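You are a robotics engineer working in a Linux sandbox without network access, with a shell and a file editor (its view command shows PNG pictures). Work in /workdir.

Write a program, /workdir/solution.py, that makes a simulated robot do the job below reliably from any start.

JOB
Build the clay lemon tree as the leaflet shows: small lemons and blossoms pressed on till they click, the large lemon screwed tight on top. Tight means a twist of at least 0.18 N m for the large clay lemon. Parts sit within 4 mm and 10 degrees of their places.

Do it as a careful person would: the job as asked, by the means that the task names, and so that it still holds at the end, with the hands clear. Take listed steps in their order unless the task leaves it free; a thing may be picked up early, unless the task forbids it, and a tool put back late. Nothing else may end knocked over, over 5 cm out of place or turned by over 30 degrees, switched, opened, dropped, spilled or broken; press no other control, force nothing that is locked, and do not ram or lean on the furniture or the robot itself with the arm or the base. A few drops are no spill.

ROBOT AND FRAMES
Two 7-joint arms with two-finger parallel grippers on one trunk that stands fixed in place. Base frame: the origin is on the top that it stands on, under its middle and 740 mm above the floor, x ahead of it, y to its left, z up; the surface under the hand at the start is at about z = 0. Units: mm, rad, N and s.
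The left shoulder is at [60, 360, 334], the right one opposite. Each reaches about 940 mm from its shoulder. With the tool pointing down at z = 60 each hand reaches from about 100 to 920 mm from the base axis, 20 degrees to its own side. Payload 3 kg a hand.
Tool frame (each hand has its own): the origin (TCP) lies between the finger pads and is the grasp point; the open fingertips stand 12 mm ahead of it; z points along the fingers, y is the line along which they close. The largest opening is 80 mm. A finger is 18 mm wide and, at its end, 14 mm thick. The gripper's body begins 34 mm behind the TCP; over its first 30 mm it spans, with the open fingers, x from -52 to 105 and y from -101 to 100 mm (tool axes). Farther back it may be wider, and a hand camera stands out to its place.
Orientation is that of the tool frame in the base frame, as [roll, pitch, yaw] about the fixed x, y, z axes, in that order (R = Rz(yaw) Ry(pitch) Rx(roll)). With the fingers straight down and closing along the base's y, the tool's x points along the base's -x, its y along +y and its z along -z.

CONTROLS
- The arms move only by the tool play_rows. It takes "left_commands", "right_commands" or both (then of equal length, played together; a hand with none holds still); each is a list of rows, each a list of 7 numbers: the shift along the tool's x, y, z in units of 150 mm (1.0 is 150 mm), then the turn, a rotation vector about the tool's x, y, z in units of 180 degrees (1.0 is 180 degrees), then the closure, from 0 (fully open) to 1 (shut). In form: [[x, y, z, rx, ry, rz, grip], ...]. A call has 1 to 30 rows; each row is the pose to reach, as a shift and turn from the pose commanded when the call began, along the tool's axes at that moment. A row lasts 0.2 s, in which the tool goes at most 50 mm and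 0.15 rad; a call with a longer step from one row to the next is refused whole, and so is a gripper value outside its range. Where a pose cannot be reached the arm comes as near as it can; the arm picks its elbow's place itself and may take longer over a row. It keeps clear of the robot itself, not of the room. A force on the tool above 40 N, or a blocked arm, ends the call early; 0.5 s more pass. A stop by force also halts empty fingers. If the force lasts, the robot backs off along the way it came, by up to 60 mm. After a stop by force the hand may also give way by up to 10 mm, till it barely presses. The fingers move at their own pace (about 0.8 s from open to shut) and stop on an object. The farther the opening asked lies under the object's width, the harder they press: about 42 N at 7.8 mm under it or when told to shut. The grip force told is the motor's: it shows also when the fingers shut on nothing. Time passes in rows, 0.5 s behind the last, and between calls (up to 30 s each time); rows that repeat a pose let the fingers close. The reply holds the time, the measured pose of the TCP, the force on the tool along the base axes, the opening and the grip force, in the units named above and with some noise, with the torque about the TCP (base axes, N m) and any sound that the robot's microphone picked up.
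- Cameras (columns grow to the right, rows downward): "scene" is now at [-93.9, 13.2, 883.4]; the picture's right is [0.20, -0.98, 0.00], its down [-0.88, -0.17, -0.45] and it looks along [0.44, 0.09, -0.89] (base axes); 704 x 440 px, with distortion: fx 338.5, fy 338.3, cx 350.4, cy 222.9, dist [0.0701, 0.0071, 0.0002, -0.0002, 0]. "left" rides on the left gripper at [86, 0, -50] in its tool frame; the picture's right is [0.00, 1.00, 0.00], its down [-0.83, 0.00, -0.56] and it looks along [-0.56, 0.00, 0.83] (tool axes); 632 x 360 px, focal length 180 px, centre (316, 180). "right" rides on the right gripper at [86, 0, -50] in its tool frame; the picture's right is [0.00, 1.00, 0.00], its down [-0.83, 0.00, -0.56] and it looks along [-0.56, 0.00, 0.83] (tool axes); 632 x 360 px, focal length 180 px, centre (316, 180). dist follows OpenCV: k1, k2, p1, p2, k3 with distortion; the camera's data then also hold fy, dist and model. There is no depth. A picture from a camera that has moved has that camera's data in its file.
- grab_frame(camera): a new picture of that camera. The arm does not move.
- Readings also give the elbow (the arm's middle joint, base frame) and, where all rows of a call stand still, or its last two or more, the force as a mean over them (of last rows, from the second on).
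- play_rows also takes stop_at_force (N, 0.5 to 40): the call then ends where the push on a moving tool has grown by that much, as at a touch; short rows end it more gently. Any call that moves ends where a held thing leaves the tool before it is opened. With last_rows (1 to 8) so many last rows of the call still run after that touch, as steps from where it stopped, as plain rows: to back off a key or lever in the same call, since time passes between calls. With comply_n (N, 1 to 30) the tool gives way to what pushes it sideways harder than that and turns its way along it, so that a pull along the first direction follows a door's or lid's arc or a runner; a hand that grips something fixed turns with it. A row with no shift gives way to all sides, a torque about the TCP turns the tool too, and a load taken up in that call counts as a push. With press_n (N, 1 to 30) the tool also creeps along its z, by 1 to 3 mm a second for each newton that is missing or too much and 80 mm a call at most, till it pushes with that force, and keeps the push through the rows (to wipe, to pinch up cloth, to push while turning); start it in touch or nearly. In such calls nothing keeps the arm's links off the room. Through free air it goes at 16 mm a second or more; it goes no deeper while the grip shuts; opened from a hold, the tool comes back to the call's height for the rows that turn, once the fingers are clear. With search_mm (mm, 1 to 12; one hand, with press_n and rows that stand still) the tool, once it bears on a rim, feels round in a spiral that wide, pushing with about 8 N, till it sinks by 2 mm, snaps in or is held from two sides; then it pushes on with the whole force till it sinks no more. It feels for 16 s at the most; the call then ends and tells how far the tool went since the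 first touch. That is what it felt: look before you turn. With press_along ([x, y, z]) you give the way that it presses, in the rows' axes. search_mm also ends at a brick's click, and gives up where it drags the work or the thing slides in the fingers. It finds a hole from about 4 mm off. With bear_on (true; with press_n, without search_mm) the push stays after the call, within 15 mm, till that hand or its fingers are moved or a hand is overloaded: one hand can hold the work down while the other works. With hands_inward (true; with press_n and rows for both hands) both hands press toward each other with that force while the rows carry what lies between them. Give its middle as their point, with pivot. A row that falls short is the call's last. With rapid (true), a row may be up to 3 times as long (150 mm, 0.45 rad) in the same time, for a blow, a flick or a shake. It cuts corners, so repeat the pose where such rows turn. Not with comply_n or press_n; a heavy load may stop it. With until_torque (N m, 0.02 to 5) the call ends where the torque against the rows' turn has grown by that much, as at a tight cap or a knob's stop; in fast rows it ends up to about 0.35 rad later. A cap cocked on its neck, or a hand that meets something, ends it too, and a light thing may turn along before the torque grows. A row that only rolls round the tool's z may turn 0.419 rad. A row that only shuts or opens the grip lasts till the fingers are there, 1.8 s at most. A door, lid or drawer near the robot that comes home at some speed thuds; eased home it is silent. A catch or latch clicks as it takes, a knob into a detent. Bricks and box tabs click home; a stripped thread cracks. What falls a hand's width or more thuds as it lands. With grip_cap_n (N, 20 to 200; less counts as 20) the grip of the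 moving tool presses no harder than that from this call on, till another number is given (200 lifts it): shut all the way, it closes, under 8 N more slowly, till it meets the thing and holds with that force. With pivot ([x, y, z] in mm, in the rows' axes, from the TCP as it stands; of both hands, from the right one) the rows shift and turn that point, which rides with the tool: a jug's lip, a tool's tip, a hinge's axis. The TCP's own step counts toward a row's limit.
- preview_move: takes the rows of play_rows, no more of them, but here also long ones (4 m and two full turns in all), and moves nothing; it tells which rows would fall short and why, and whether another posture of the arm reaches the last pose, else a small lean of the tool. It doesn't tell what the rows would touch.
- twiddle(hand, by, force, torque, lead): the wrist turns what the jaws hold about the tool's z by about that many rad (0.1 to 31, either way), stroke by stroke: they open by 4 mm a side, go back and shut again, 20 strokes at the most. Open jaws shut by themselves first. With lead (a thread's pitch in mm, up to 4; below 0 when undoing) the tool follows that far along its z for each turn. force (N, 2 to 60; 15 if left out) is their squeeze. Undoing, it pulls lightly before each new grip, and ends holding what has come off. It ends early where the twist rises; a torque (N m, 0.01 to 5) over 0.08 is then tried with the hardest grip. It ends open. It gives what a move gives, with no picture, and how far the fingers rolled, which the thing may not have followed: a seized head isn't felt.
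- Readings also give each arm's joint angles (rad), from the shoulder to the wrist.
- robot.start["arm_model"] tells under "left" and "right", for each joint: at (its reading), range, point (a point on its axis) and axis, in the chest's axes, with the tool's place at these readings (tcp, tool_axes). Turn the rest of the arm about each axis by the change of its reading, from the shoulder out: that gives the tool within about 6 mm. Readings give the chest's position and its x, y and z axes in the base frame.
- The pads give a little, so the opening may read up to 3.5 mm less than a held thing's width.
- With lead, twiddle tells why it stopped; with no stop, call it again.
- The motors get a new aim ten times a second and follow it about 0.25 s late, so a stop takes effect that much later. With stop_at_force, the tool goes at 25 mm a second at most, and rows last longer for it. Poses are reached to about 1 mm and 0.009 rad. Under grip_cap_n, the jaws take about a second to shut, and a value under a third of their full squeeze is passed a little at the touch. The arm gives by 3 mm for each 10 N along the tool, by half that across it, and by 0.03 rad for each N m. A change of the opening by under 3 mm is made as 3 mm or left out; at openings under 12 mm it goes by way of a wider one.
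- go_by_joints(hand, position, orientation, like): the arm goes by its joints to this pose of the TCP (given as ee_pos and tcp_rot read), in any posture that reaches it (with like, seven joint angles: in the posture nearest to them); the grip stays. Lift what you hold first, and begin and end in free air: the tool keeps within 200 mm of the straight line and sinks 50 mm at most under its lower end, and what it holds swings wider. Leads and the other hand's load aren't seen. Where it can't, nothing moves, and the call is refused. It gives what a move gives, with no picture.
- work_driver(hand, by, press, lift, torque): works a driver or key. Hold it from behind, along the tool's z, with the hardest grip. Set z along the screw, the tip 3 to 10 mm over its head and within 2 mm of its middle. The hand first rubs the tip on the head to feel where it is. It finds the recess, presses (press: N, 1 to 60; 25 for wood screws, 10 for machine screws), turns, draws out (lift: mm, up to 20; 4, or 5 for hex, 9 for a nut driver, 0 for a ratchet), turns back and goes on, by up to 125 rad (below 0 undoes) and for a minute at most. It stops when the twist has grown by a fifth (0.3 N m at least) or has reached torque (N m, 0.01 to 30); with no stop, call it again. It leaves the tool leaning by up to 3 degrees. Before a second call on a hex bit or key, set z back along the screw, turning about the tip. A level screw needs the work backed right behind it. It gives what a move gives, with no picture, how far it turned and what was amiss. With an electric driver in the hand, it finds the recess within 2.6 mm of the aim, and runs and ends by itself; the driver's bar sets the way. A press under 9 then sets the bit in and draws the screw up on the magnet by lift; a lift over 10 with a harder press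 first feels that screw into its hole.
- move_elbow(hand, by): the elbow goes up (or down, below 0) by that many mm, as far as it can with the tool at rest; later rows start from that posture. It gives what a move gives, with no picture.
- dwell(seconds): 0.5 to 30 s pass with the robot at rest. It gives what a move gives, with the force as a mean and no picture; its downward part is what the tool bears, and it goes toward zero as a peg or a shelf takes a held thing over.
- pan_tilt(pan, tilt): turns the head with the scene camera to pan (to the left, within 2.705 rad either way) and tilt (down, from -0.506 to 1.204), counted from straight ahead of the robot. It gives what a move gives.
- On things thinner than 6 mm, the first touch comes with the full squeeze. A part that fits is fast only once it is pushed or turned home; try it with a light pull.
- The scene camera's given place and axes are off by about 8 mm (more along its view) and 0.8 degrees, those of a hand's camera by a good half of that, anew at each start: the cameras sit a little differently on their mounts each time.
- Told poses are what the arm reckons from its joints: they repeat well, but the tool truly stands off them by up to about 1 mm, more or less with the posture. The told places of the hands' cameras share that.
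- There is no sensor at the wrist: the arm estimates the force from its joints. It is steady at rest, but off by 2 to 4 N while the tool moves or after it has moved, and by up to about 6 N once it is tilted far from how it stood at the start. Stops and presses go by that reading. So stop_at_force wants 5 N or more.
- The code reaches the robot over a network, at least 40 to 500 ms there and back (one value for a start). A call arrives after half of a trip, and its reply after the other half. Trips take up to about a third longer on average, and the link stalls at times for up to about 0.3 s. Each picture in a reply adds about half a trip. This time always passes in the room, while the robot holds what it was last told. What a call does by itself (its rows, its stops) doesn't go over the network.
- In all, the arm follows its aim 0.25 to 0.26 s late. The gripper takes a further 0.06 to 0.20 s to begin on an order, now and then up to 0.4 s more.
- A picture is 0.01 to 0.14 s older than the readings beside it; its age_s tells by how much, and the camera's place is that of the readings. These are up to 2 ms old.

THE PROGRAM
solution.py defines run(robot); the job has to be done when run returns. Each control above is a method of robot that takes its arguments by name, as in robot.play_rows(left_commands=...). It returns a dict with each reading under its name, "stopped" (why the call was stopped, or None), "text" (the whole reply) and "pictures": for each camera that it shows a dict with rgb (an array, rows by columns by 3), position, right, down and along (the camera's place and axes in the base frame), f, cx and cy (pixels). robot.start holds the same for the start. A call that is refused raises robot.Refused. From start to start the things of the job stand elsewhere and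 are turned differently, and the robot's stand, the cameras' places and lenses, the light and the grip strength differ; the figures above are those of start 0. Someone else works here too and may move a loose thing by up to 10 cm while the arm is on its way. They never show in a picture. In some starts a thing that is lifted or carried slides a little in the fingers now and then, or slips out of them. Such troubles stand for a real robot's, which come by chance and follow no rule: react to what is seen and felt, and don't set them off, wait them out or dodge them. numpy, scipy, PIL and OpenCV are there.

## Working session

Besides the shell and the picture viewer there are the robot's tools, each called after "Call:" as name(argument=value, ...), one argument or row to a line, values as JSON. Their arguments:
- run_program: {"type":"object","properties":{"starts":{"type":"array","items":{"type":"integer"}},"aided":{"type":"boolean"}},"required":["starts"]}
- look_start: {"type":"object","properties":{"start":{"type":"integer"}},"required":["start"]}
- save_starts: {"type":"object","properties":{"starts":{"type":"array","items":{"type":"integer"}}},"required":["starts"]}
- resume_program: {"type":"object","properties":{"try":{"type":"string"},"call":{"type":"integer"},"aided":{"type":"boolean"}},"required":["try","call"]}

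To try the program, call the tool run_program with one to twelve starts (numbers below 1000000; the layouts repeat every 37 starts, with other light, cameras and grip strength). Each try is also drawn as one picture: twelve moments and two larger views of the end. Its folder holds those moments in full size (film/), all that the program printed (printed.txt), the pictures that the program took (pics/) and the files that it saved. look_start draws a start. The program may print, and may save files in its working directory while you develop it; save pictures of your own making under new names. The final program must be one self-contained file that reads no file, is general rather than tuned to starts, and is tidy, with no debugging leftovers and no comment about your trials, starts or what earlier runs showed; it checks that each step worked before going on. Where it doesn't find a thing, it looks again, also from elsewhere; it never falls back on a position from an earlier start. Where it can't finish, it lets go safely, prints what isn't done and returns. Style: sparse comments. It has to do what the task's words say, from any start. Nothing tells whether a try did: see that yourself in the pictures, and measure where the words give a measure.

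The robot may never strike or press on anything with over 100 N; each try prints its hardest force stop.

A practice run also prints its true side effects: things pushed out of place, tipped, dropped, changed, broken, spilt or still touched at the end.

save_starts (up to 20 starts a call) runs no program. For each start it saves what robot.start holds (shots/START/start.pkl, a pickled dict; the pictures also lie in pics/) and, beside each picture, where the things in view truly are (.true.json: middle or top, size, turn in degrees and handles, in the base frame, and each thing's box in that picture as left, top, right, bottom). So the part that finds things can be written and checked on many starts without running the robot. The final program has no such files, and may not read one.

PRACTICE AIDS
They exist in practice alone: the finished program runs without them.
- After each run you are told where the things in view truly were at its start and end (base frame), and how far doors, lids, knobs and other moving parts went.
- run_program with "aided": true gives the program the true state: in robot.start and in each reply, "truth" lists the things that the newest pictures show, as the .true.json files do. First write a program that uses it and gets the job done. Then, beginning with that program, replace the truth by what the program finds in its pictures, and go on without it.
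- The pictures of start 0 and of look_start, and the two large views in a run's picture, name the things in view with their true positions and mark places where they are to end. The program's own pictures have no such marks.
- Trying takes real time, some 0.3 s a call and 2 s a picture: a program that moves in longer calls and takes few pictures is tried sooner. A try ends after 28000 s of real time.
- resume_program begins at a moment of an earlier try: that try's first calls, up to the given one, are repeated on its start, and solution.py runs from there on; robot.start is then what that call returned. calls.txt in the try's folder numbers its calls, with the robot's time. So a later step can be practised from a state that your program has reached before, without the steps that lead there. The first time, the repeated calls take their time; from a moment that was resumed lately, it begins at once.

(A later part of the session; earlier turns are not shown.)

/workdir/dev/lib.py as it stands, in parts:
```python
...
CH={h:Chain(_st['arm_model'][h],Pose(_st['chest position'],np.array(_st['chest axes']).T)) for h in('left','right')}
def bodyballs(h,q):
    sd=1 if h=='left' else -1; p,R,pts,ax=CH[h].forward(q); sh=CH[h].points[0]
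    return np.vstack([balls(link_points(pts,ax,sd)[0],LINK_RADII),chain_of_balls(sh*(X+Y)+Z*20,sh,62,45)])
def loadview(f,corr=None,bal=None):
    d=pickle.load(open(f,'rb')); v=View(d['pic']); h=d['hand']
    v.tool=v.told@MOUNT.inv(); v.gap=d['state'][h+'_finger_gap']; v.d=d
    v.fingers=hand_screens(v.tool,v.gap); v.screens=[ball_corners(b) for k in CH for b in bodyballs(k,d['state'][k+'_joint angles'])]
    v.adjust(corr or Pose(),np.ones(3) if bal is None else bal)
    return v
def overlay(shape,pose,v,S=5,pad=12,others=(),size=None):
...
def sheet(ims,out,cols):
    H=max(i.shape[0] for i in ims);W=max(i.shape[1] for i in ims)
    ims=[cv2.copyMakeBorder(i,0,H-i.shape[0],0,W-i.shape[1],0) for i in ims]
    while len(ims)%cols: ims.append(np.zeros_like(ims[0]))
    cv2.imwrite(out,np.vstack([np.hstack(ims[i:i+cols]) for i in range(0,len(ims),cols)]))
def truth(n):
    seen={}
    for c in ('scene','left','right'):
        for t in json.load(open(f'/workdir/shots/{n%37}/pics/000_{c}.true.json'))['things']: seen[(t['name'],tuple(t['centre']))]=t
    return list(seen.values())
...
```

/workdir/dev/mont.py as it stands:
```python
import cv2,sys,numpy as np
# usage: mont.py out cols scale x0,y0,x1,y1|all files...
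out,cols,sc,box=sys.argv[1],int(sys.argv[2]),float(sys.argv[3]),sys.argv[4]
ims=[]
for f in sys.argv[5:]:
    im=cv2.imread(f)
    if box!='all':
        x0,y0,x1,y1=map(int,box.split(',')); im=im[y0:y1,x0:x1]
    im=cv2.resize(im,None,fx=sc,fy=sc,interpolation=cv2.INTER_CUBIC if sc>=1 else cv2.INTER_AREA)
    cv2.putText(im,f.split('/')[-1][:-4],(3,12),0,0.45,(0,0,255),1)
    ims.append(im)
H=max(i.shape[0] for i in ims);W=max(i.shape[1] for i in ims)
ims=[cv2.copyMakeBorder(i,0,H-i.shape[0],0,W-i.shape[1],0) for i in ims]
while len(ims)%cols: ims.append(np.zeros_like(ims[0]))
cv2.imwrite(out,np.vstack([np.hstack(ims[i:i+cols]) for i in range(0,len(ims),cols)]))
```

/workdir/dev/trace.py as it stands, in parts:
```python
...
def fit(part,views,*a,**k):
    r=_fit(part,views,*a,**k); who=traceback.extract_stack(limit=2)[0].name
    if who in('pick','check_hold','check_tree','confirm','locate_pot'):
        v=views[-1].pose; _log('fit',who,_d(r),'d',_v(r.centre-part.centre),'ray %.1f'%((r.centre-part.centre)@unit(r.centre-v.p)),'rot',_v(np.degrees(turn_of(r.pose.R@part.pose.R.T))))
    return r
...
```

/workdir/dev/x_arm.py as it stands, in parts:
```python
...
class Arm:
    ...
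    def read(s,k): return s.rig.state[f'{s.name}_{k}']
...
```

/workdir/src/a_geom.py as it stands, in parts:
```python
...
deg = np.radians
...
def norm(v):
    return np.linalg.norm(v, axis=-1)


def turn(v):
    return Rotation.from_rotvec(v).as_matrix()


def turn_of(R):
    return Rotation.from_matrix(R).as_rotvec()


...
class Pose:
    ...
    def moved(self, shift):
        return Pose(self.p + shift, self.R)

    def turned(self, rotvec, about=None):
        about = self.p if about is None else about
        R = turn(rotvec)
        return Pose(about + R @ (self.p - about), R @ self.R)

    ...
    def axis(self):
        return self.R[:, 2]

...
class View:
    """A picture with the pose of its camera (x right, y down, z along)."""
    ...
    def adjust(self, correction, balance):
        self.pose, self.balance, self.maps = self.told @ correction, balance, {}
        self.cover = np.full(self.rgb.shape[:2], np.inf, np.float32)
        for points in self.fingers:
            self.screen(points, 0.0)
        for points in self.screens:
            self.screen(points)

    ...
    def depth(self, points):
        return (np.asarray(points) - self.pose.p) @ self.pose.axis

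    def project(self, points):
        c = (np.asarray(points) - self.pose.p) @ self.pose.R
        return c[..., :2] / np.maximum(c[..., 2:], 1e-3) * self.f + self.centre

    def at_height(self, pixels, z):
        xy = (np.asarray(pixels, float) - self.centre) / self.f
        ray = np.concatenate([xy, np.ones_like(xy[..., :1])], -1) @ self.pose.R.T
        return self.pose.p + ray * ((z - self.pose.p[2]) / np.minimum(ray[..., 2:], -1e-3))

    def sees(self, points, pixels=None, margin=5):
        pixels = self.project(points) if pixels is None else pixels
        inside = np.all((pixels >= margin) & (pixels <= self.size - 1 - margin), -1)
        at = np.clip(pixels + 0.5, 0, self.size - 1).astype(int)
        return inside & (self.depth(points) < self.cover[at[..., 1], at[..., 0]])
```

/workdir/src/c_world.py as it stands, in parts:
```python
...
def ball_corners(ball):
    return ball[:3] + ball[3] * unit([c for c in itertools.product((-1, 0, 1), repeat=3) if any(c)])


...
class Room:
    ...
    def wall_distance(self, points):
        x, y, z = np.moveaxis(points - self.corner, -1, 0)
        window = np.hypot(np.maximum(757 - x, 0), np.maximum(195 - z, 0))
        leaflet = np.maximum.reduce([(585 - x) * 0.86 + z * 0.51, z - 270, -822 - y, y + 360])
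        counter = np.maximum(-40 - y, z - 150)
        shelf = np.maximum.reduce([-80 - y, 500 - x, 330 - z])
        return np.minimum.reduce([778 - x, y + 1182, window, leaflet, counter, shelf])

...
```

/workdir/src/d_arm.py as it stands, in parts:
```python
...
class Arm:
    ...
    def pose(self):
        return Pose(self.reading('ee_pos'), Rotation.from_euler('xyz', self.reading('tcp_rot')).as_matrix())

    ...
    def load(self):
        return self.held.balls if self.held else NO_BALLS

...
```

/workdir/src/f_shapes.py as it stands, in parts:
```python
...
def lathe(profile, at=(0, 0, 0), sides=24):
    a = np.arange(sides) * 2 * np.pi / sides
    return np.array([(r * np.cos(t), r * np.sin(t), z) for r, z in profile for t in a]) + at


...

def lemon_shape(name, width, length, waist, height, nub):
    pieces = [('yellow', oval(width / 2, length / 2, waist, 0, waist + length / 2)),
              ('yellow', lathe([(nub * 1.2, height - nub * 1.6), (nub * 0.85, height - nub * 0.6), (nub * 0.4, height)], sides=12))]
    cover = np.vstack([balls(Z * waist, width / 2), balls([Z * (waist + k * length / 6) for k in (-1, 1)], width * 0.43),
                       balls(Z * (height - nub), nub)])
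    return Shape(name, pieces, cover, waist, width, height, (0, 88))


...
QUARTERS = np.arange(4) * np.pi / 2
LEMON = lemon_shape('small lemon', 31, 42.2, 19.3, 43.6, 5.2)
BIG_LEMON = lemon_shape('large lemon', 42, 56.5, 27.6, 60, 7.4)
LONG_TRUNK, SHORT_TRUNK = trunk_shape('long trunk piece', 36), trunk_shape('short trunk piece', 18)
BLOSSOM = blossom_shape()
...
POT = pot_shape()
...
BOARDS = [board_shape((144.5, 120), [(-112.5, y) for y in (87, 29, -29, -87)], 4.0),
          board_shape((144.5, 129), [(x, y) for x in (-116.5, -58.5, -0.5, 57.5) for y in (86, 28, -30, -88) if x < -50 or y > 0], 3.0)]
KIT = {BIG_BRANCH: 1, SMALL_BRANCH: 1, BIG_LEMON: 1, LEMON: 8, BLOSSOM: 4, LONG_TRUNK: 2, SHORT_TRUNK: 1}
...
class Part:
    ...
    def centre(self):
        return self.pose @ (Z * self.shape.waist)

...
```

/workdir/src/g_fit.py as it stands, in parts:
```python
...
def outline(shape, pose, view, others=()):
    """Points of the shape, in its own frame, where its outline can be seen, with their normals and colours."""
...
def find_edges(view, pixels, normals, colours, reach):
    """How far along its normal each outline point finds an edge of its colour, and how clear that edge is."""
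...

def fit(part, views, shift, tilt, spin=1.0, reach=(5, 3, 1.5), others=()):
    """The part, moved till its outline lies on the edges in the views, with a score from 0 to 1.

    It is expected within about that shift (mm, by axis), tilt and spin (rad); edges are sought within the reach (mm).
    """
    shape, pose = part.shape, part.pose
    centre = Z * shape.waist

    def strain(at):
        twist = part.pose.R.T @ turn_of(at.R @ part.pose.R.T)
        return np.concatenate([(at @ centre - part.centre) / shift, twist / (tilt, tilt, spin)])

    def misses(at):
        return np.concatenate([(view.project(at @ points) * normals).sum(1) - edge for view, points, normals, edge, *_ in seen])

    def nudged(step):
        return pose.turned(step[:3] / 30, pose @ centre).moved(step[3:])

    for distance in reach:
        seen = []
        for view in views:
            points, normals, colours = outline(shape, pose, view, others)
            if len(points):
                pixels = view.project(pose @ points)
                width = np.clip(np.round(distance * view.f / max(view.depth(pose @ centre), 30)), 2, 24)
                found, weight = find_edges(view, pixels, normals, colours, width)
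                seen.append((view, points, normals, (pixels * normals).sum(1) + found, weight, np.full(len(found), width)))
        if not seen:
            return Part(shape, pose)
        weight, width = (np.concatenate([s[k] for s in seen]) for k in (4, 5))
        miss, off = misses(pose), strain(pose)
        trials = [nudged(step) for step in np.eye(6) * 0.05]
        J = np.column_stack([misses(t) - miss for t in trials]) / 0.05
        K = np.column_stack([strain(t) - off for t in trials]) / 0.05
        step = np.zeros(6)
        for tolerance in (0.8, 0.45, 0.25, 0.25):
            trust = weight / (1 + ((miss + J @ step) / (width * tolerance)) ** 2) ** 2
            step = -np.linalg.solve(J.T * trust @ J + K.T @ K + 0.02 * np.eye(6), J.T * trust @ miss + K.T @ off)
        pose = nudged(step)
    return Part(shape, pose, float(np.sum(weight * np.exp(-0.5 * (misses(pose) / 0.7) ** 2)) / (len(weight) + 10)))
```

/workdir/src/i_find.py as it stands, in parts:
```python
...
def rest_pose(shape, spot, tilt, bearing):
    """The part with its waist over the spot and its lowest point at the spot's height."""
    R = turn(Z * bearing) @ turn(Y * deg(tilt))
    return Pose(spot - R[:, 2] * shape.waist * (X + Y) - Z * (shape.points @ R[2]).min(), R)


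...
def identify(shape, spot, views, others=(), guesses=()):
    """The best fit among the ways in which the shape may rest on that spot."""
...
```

```bash
cd /workdir && python3 dev/mont.py /tmp/m.png 2 1 all runs/023_start0/s?.png runs/023_start0/v/*.png
```

```text
(no output)
```

View /tmp/m.png

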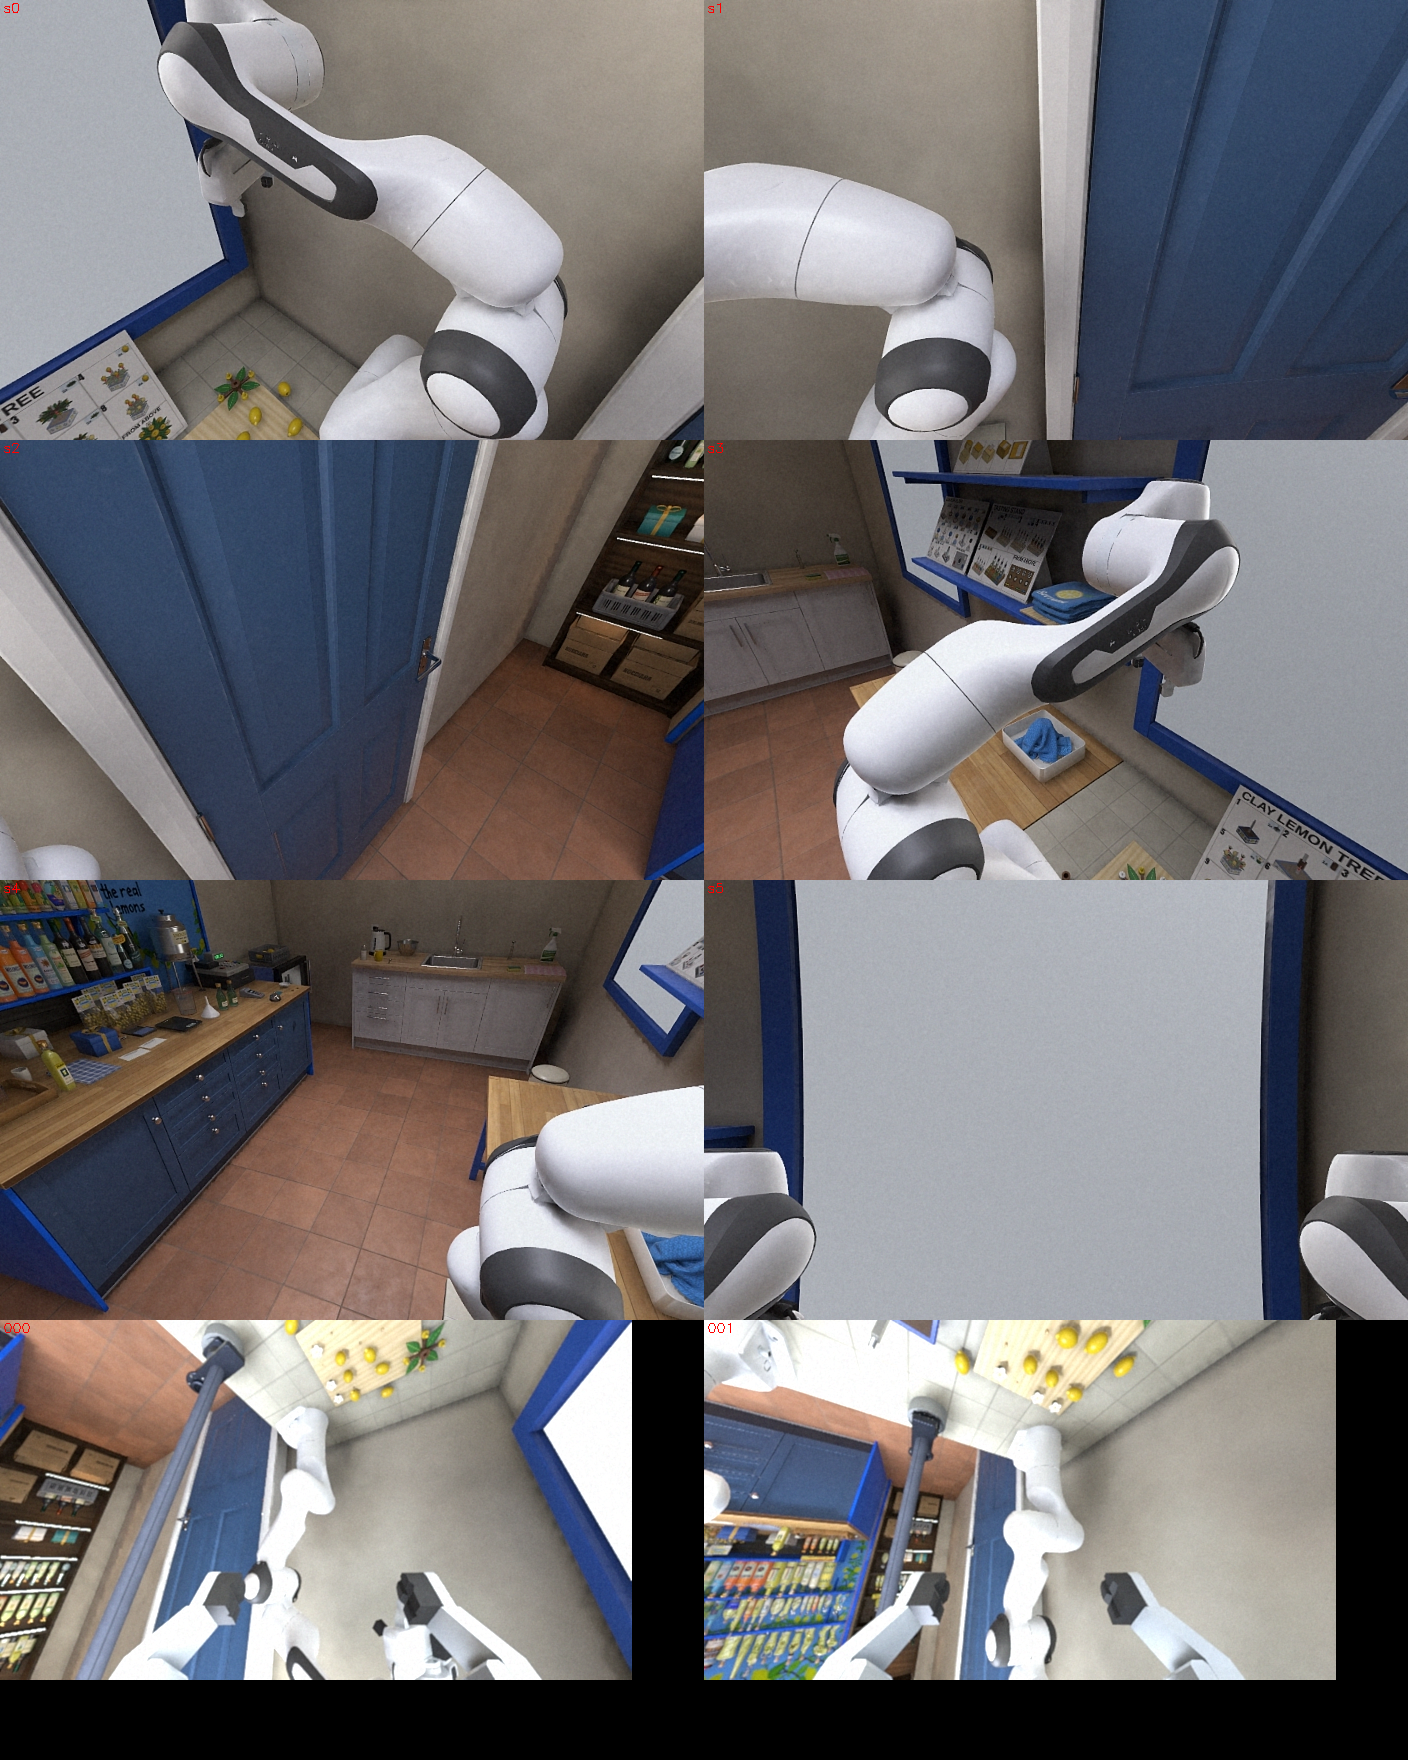

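```bash
cd /workdir && cat >> dev/lib.py <<'E'
SH={s.name:s for s in list(KIT)+[POT]}
def lv(run,n):
    d=pickle.load(open(f'{run}/v/{n:03d}.pkl','rb')); p,R=d['told']
    v=View(dict(rgb=cv2.imread(f'{run}/v/{n:03d}.png')[...,::-1],f=d['f'],cx=d['centre'][0]+.5,cy=d['centre'][1]+.5,position=p,right=R[:,0],down=R[:,1],along=R[:,2]))
    v.fingers=d['fingers']; v.screens=[ball_corners(b) for k,q in zip(CH,d['qs']) for b in bodyballs(k,q)]+list(d['screens'])
    v.adjust(Pose(*d['corr']),d['bal']); v.d=d; v.tool=Pose(*d['tool']); v.parts={}; nb=0
    for k,name,p,R in d['parts']:
        if k=='board': sh=BOARDS[int(p[1]<0)]
        else: sh=SH[name]
        v.parts.setdefault(k,[]).append(Part(sh,Pose(p,R)))
    return v
E
cat > dev/t.py <<'E'
exec(open('/workdir/dev/lib.py').read())
S=[View(pickle.load(open(f'runs/023_start0/s{i}.pkl','rb'))) for i in range(5)]
for i in (1,2): cv2.imwrite(f'/tmp/u{i}.png',S[i].rgb[...,::-1])
H=[lv('runs/023_start0',i) for i in (0,1)]
ims=[]
for v in [S[1],S[2],H[0],H[1]]:
    im=cv2.resize(v.rgb[...,::-1],None,fx=1.4,fy=1.4)
    for (x,y),c in (((-130,-535),(0,0,255)),((-130,-485),(0,255,0)),((-200,-485),(255,0,0))):
        P=np.linspace((x,y,-740),(x,y,1300),200); P=P[v.depth(P)>50]
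        for u in v.project(P)[::2]: cv2.circle(im,tuple(np.clip(u*1.4,-999,9999).astype(int).tolist()),1,c,-1)
    ims.append(im)
sheet(ims,'/tmp/m.png',2)
for n in (36,37):
    d=pickle.load(open(f'runs/022_start0/v/{n:03d}.pkl','rb')); print(d['qs'][1].round(2),bodyballs('right',d['qs'][1])[4:11].round())
E
python3 dev/t.py
```

```text
[-0.44 -0.77  0.94  2.85  0.59  1.07 -0.9 ] [[  -9. -327.  414.   64.]
 [ -59. -304.  471.   64.]
 [-108. -280.  527.   64.]
 [ -63. -263.  626.   58.]
 [ -78. -220.  595.   58.]
 [ -93. -178.  565.   58.]
 [  27. -179.  601.   60.]]
[ 0.56 -0.01 -0.09  2.34  0.16  1.67  0.15] [[  59. -361.  445.   64.]
 [  58. -361.  524.   64.]
 [  58. -361.  603.   64.]
 [ 155. -373.  651.   58.]
 [ 131. -325.  651.   58.]
 [ 107. -276.  651.   58.]
 [ 231. -274.  658.   60.]]
```

View /tmp/m.png

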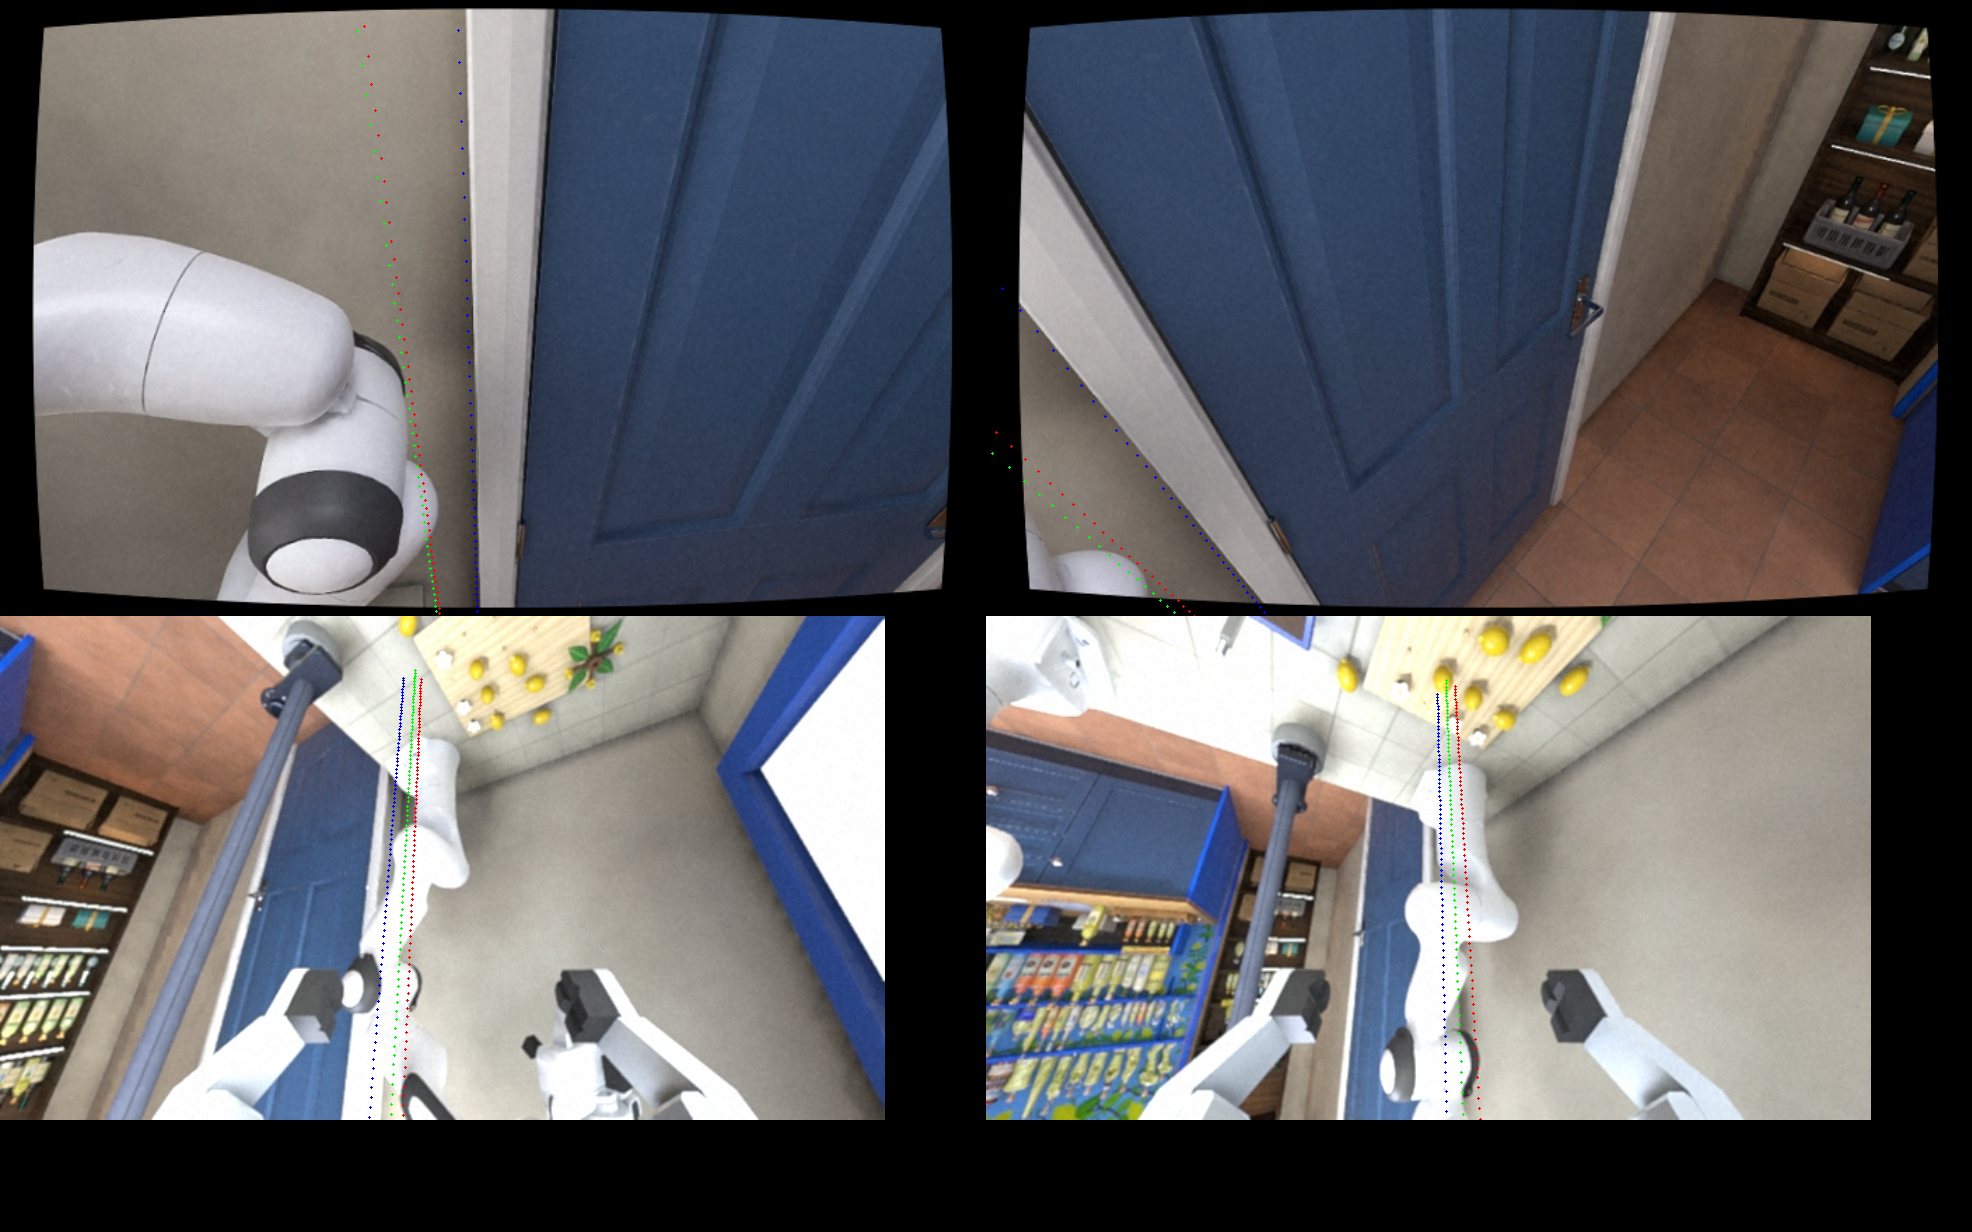

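```bash
cd /workdir && cat > dev/t.py <<'E'
exec(open('/workdir/dev/lib.py').read())
S=[View(pickle.load(open(f'runs/023_start0/s{i}.pkl','rb'))) for i in range(5)]
H=[lv('runs/023_start0',i) for i in (0,1)]
print('far frame foot',S[2].at_height(np.array([(1560-986)/1.4,505/1.4]),-740).round(),'door foot',S[2].at_height(np.array([(1480-986)/1.4,590/1.4]),-740).round(),'wall foot',S[2].at_height(np.array([(1650-986)/1.4,353/1.4]),-740).round())
for px in ((468,50),(500,50),(552,50)):
    a=S[1].pose.p; b=S[1].at_height(np.array(px)/1.4,700); print(px,[(a+(b-a)*(y-a[1])/(b[1]-a[1])).round()[:2] for y in(-470,-500,-535)])
print('hand',[(lambda a,b:[(a+(b-a)*(y-a[1])/(b[1]-a[1])).round()[:2] for y in(-470,-500,-535)])(H[0].pose.p,H[0].at_height(np.array(px)/1.4,0)) for px in((391,790-616),(377,790-616))])
E
python3 dev/t.py; sed -n 222,226p runs/022_start0/log.txt | cut -c1-200;  sed -n 311,315p runs/022_start0/log.txt | cut -c1-200; ls runs/022_start0/pics | sed -n 70,76p; cat runs/022_start0/pics/141_right.json | head -c 600
```

```text
far frame foot [-1078.  -423.  -740.] door foot [-670. -449. -740.] wall foot [-2025.  -546.  -740.]
(468, 50) [array([-205., -470.]), array([-208., -500.]), array([-211., -535.])]
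(500, 50) [array([-227., -470.]), array([-232., -500.]), array([-237., -535.])]
(552, 50) [array([-265., -470.]), array([-272., -500.]), array([-281., -535.])]
hand [[array([-208., -470.]), array([-236., -500.]), array([-270., -535.])], [array([-286., -470.]), array([-319., -500.]), array([-357., -535.])]]
 416  look r 106
 419  look r 107
 420  . go_by_joints r  (267.1 -155.8 260.8) F (-2 -1 0) gap 79.9 the right upper arm leant on something, up to 182 N stopped (right hand): the arm was blocked (upper arm on something outside); the co
 423  look r 108
 429  look l 109
 613  look l 162
 618  look r 163
 621  . go_by_joints r  (240.6 -283.9 325.3) F (0 -0 1) gap 79.9 the right forearm leant on something, up to 72 N stopped (right hand): the arm was blocked; the commanded pose is now the measured one
 625  look r 164
 628  look r 165
140_left.png
145_left.json
145_left.png
148_left.json
148_left.png
151_left.json
151_left.pngcat: runs/022_start0/pics/141_right.json: No such file or directory
```

```bash
cd /workdir && python3 - <<'E'
s=open('src/c_world.py').read()
s=s.replace("""        return np.minimum.reduce([778 - x, y + 1182, window, leaflet, counter, shelf])""","""        door = np.hypot(np.maximum(x + 90, 0), np.maximum(y + 1100, 0))
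        return np.minimum.reduce([778 - x, y + 1182, window, leaflet, counter, shelf, door])""")
open('src/c_world.py','w').write(s)
E
cat > dev/t.py <<'E'
exec(open('/workdir/dev/lib.py').read())
R='runs/022_start0'
vs=[lv(R,n) for n in (47,48)]; p=min(vs[0].parts['loose'],key=lambda p:norm(p.centre-(194,-51,15)))
ims=[]
for h in (24,204):
    q=fit(Part(LEMON,rest_pose(LEMON,p.centre*(X+Y),90,deg(h))),vs,(4,4,2),.3,.5,(7,4,3,2,1.5)); print(q.centre.round(1),np.degrees(q.tilt),np.degrees(np.arctan2(*q.pose.axis[1::-1])),q.score)
    ims+=[overlay(LEMON,q.pose,v,size=400) for v in vs]
sheet(ims,'/tmp/m.png',4); print([t for t in truth(0) if t['centre'][0]==194])
E
python3 dev/t.py
```

```text
[192.5 -51.8  15.1] 103.19782370815619 23.778462731298955 0.6297438328180305
[191.8 -52.   15.2] 84.74031429631775 -154.40200682205764 0.5332508501004849
[{'name': 'small clay lemon', 'centre': [194.0, -51.0, 15.0], 'size': [32.0, 32.0, 44.0], 'yaw': 115.0, 'tilt': 98, 'foot_top_z': [-7.0, 38.0]}]
```

View /tmp/m.png

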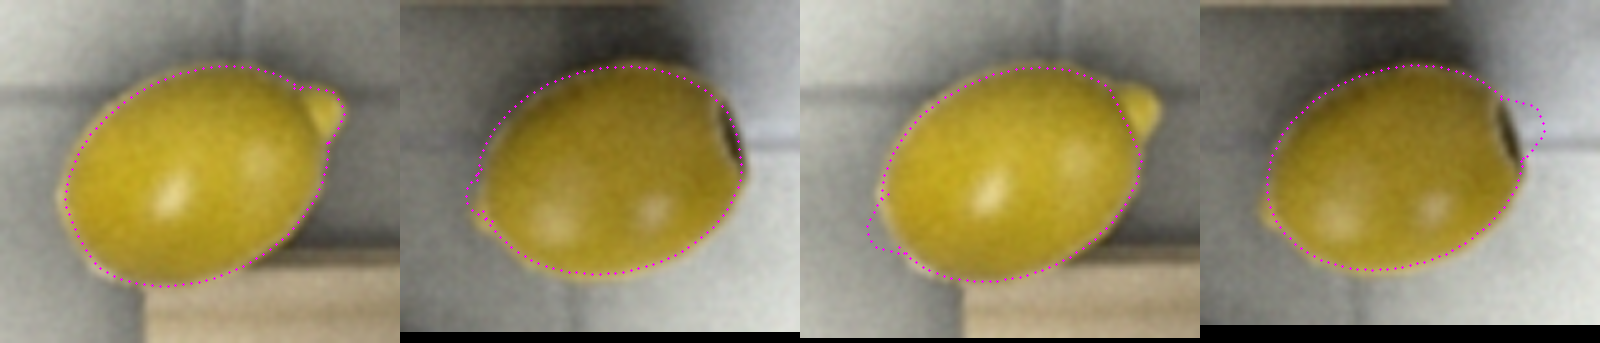

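```bash
cd /workdir && python3 - <<'E'
s=open('src/g_fit.py').read()
i=s.index('def fit(part')
s=s[:i]+'''def fit(part, views, shift, tilt, spin=1.0, reach=(5, 3, 1.5), others=()):
    """The part, moved till its outline lies on the edges in the views, with a score from 0 to 1.

    It is expected within about that shift (mm, by axis), tilt and spin (rad); edges are sought within the reach (mm).
    Each view may be off by a little, as the arm's own reckoning is.
    """
    shape, pose = part.shape, part.pose
    centre = Z * shape.waist
    scales = np.array([view.f / max(view.depth(part.centre), 30) for view in views])
    offsets = np.zeros((len(views), 2))
    stiffness = np.diag(np.concatenate([np.full(6, 0.02), np.full(offsets.size, 8.0 if len(views) > 1 else 1e6)]))

    def strain(at):
        twist = part.pose.R.T @ turn_of(at.R @ part.pose.R.T)
        return np.concatenate([(at @ centre - part.centre) / shift, twist / (tilt, tilt, spin)])

    def pixels_of(at, points, k):
        return views[k].project(at @ points) + offsets[k] * scales[k]

    def misses(at):
        return np.concatenate([(pixels_of(at, points, k) * normals).sum(1) - edge for k, points, normals, edge, *_ in seen])

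    def nudged(step):
        return pose.turned(step[:3] / 30, pose @ centre).moved(step[3:6])

    for distance in reach:
        seen = []
        for k, view in enumerate(views):
            points, normals, colours = outline(shape, pose, view, others)
            if len(points):
                pixels, width = pixels_of(pose, points, k), np.clip(np.round(distance * scales[k]), 2, 24)
                found, weight = find_edges(view, pixels, normals, colours, width)
                sway = np.zeros((len(points), offsets.size))
                sway[:, 2 * k:2 * k + 2] = normals * scales[k]
                seen.append((k, points, normals, (pixels * normals).sum(1) + found, weight, np.full(len(found), width), sway))
        if not seen:
            return Part(shape, pose)
        weight, width, sway = (np.concatenate([s[k] for s in seen]) for k in (4, 5, 6))
        miss, off = misses(pose), strain(pose)
        trials = [nudged(step) for step in np.eye(6) * 0.05]
        J = np.column_stack([(misses(t) - miss) / 0.05 for t in trials] + [sway])
        K = np.column_stack([(strain(t) - off) / 0.05 for t in trials] + [np.zeros((6, offsets.size))])
        pull = K.T @ off + stiffness @ np.append(np.zeros(6), offsets)
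        step = np.zeros(len(pull))
        for tolerance in (0.8, 0.45, 0.25, 0.25):
            trust = weight / (1 + ((miss + J @ step) / (width * tolerance)) ** 2) ** 2
            step = -np.linalg.solve(J.T * trust @ J + K.T @ K + stiffness, J.T * trust @ miss + pull)
        pose = nudged(step)
        offsets += step[6:].reshape(-1, 2)
    return Part(shape, pose, float(np.sum(weight * np.exp(-0.5 * (misses(pose) / 0.7) ** 2)) / (len(weight) + 10)))

'''
open('src/g_fit.py','w').write(s)
s=open('src/f_shapes.py').read()
s=s.replace("def lemon_shape(name, width, length, waist, height, nub):","def lemon_shape(name, width, length, waist, height, nub, hole):")
s=s.replace("(nub * 0.4, height)], sides=12))]","(nub * 0.4, height)], sides=12)),\n              ('dark', lathe([(hole, 0)], sides=12))]")
s=s.replace("43.6, 5.2)","43.6, 5.2, 4.4)").replace("60, 7.4)","60, 7.4, 3.8)")
open('src/f_shapes.py','w').write(s)
E
python3 dev/t.py; cp /tmp/m.png /tmp/m1.png
cat > dev/t2.py <<'E'
exec(open('/workdir/dev/lib.py').read())
CORR={'left':Pose([-1.831, -3.837, 6.778],turn([0.005635, -0.005859, 0.001742])),'right':Pose([1.905, 5.657, 6.323],turn([-0.003301, -0.000365, -0.006355]))}
BAL={'left':np.array([1,1,1.06]),'right':np.array([0.92,1,1.13])}
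c=np.array([437,-50,10.]); vs=[]
for f in glob.glob('runs/00[58]_start0/c_*.pkl')+glob.glob('runs/01[5789]_start0/c_*.pkl'):
    d=pickle.load(open(f,'rb'))
    if 'hand' not in d: continue
    v=loadview(f,CORR[d['hand']],BAL[d['hand']]); v.name=f
    if v.sees(c): vs.append(v)
vs.sort(key=lambda v:norm(v.pose.p-c)); print([(v.name[5:],round(norm(v.pose.p-c))) for v in vs[:5]])
vs=vs[:4]
p=identify(BLOSSOM,c*(X+Y),vs); print(p.centre,np.degrees(p.tilt),p.score)
sv=[lv('runs/022_start0',n) for n in range(12)]; sv=sorted((v for v in sv if v.sees(c)),key=lambda v:norm(v.pose.p-c))[:8]
q=fit(p,sv[:7],4,.2,.5,(3,2,1.5)); print(q.centre,np.degrees(q.tilt),q.score)
sheet([overlay(BLOSSOM,p.pose,v,size=330,pad=6) for v in vs+sv],'/tmp/m.png',4)
E
python3 dev/t2.py
```

```text
[191.9 -51.9  15. ] 98.16872572116341 27.295425577847602 0.7291705492784007
[191.6 -52.   15. ] 86.65376654358356 -153.2425256956032 0.6206838206209017
[{'name': 'small clay lemon', 'centre': [194.0, -51.0, 15.0], 'size': [32.0, 32.0, 44.0], 'yaw': 115.0, 'tilt': 98, 'foot_top_z': [-7.0, 38.0]}]
[('018_start0/c_f1_on.pkl', 277), ('018_start0/c_f1_near.pkl', 289), ('018_start0/c_f1_done.pkl', 303), ('008_start0/c_sb0.pkl', 309), ('019_start0/c_t2_on.pkl', 318)]
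[438.73811535 -51.16794689  23.26055742] 15.670276318780774 0.22715459099520036
[439.71160723 -49.36491461  21.29665481] 19.644572783391684 0.13635136118959157
```

```bash
cd /workdir && ls && wc -l src/*.py
```

```text
dev
pics
runs
shots
showtruth.py
solution.py
src
start0
  141 src/a_geom.py
   47 src/b_kin.py
  126 src/c_world.py
  242 src/d_arm.py
   59 src/e_calib.py
  132 src/f_shapes.py
  143 src/g_fit.py
  139 src/h_plan.py
  148 src/i_find.py
  152 src/j_rig.py
  303 src/k_build.py
 1632 total
```

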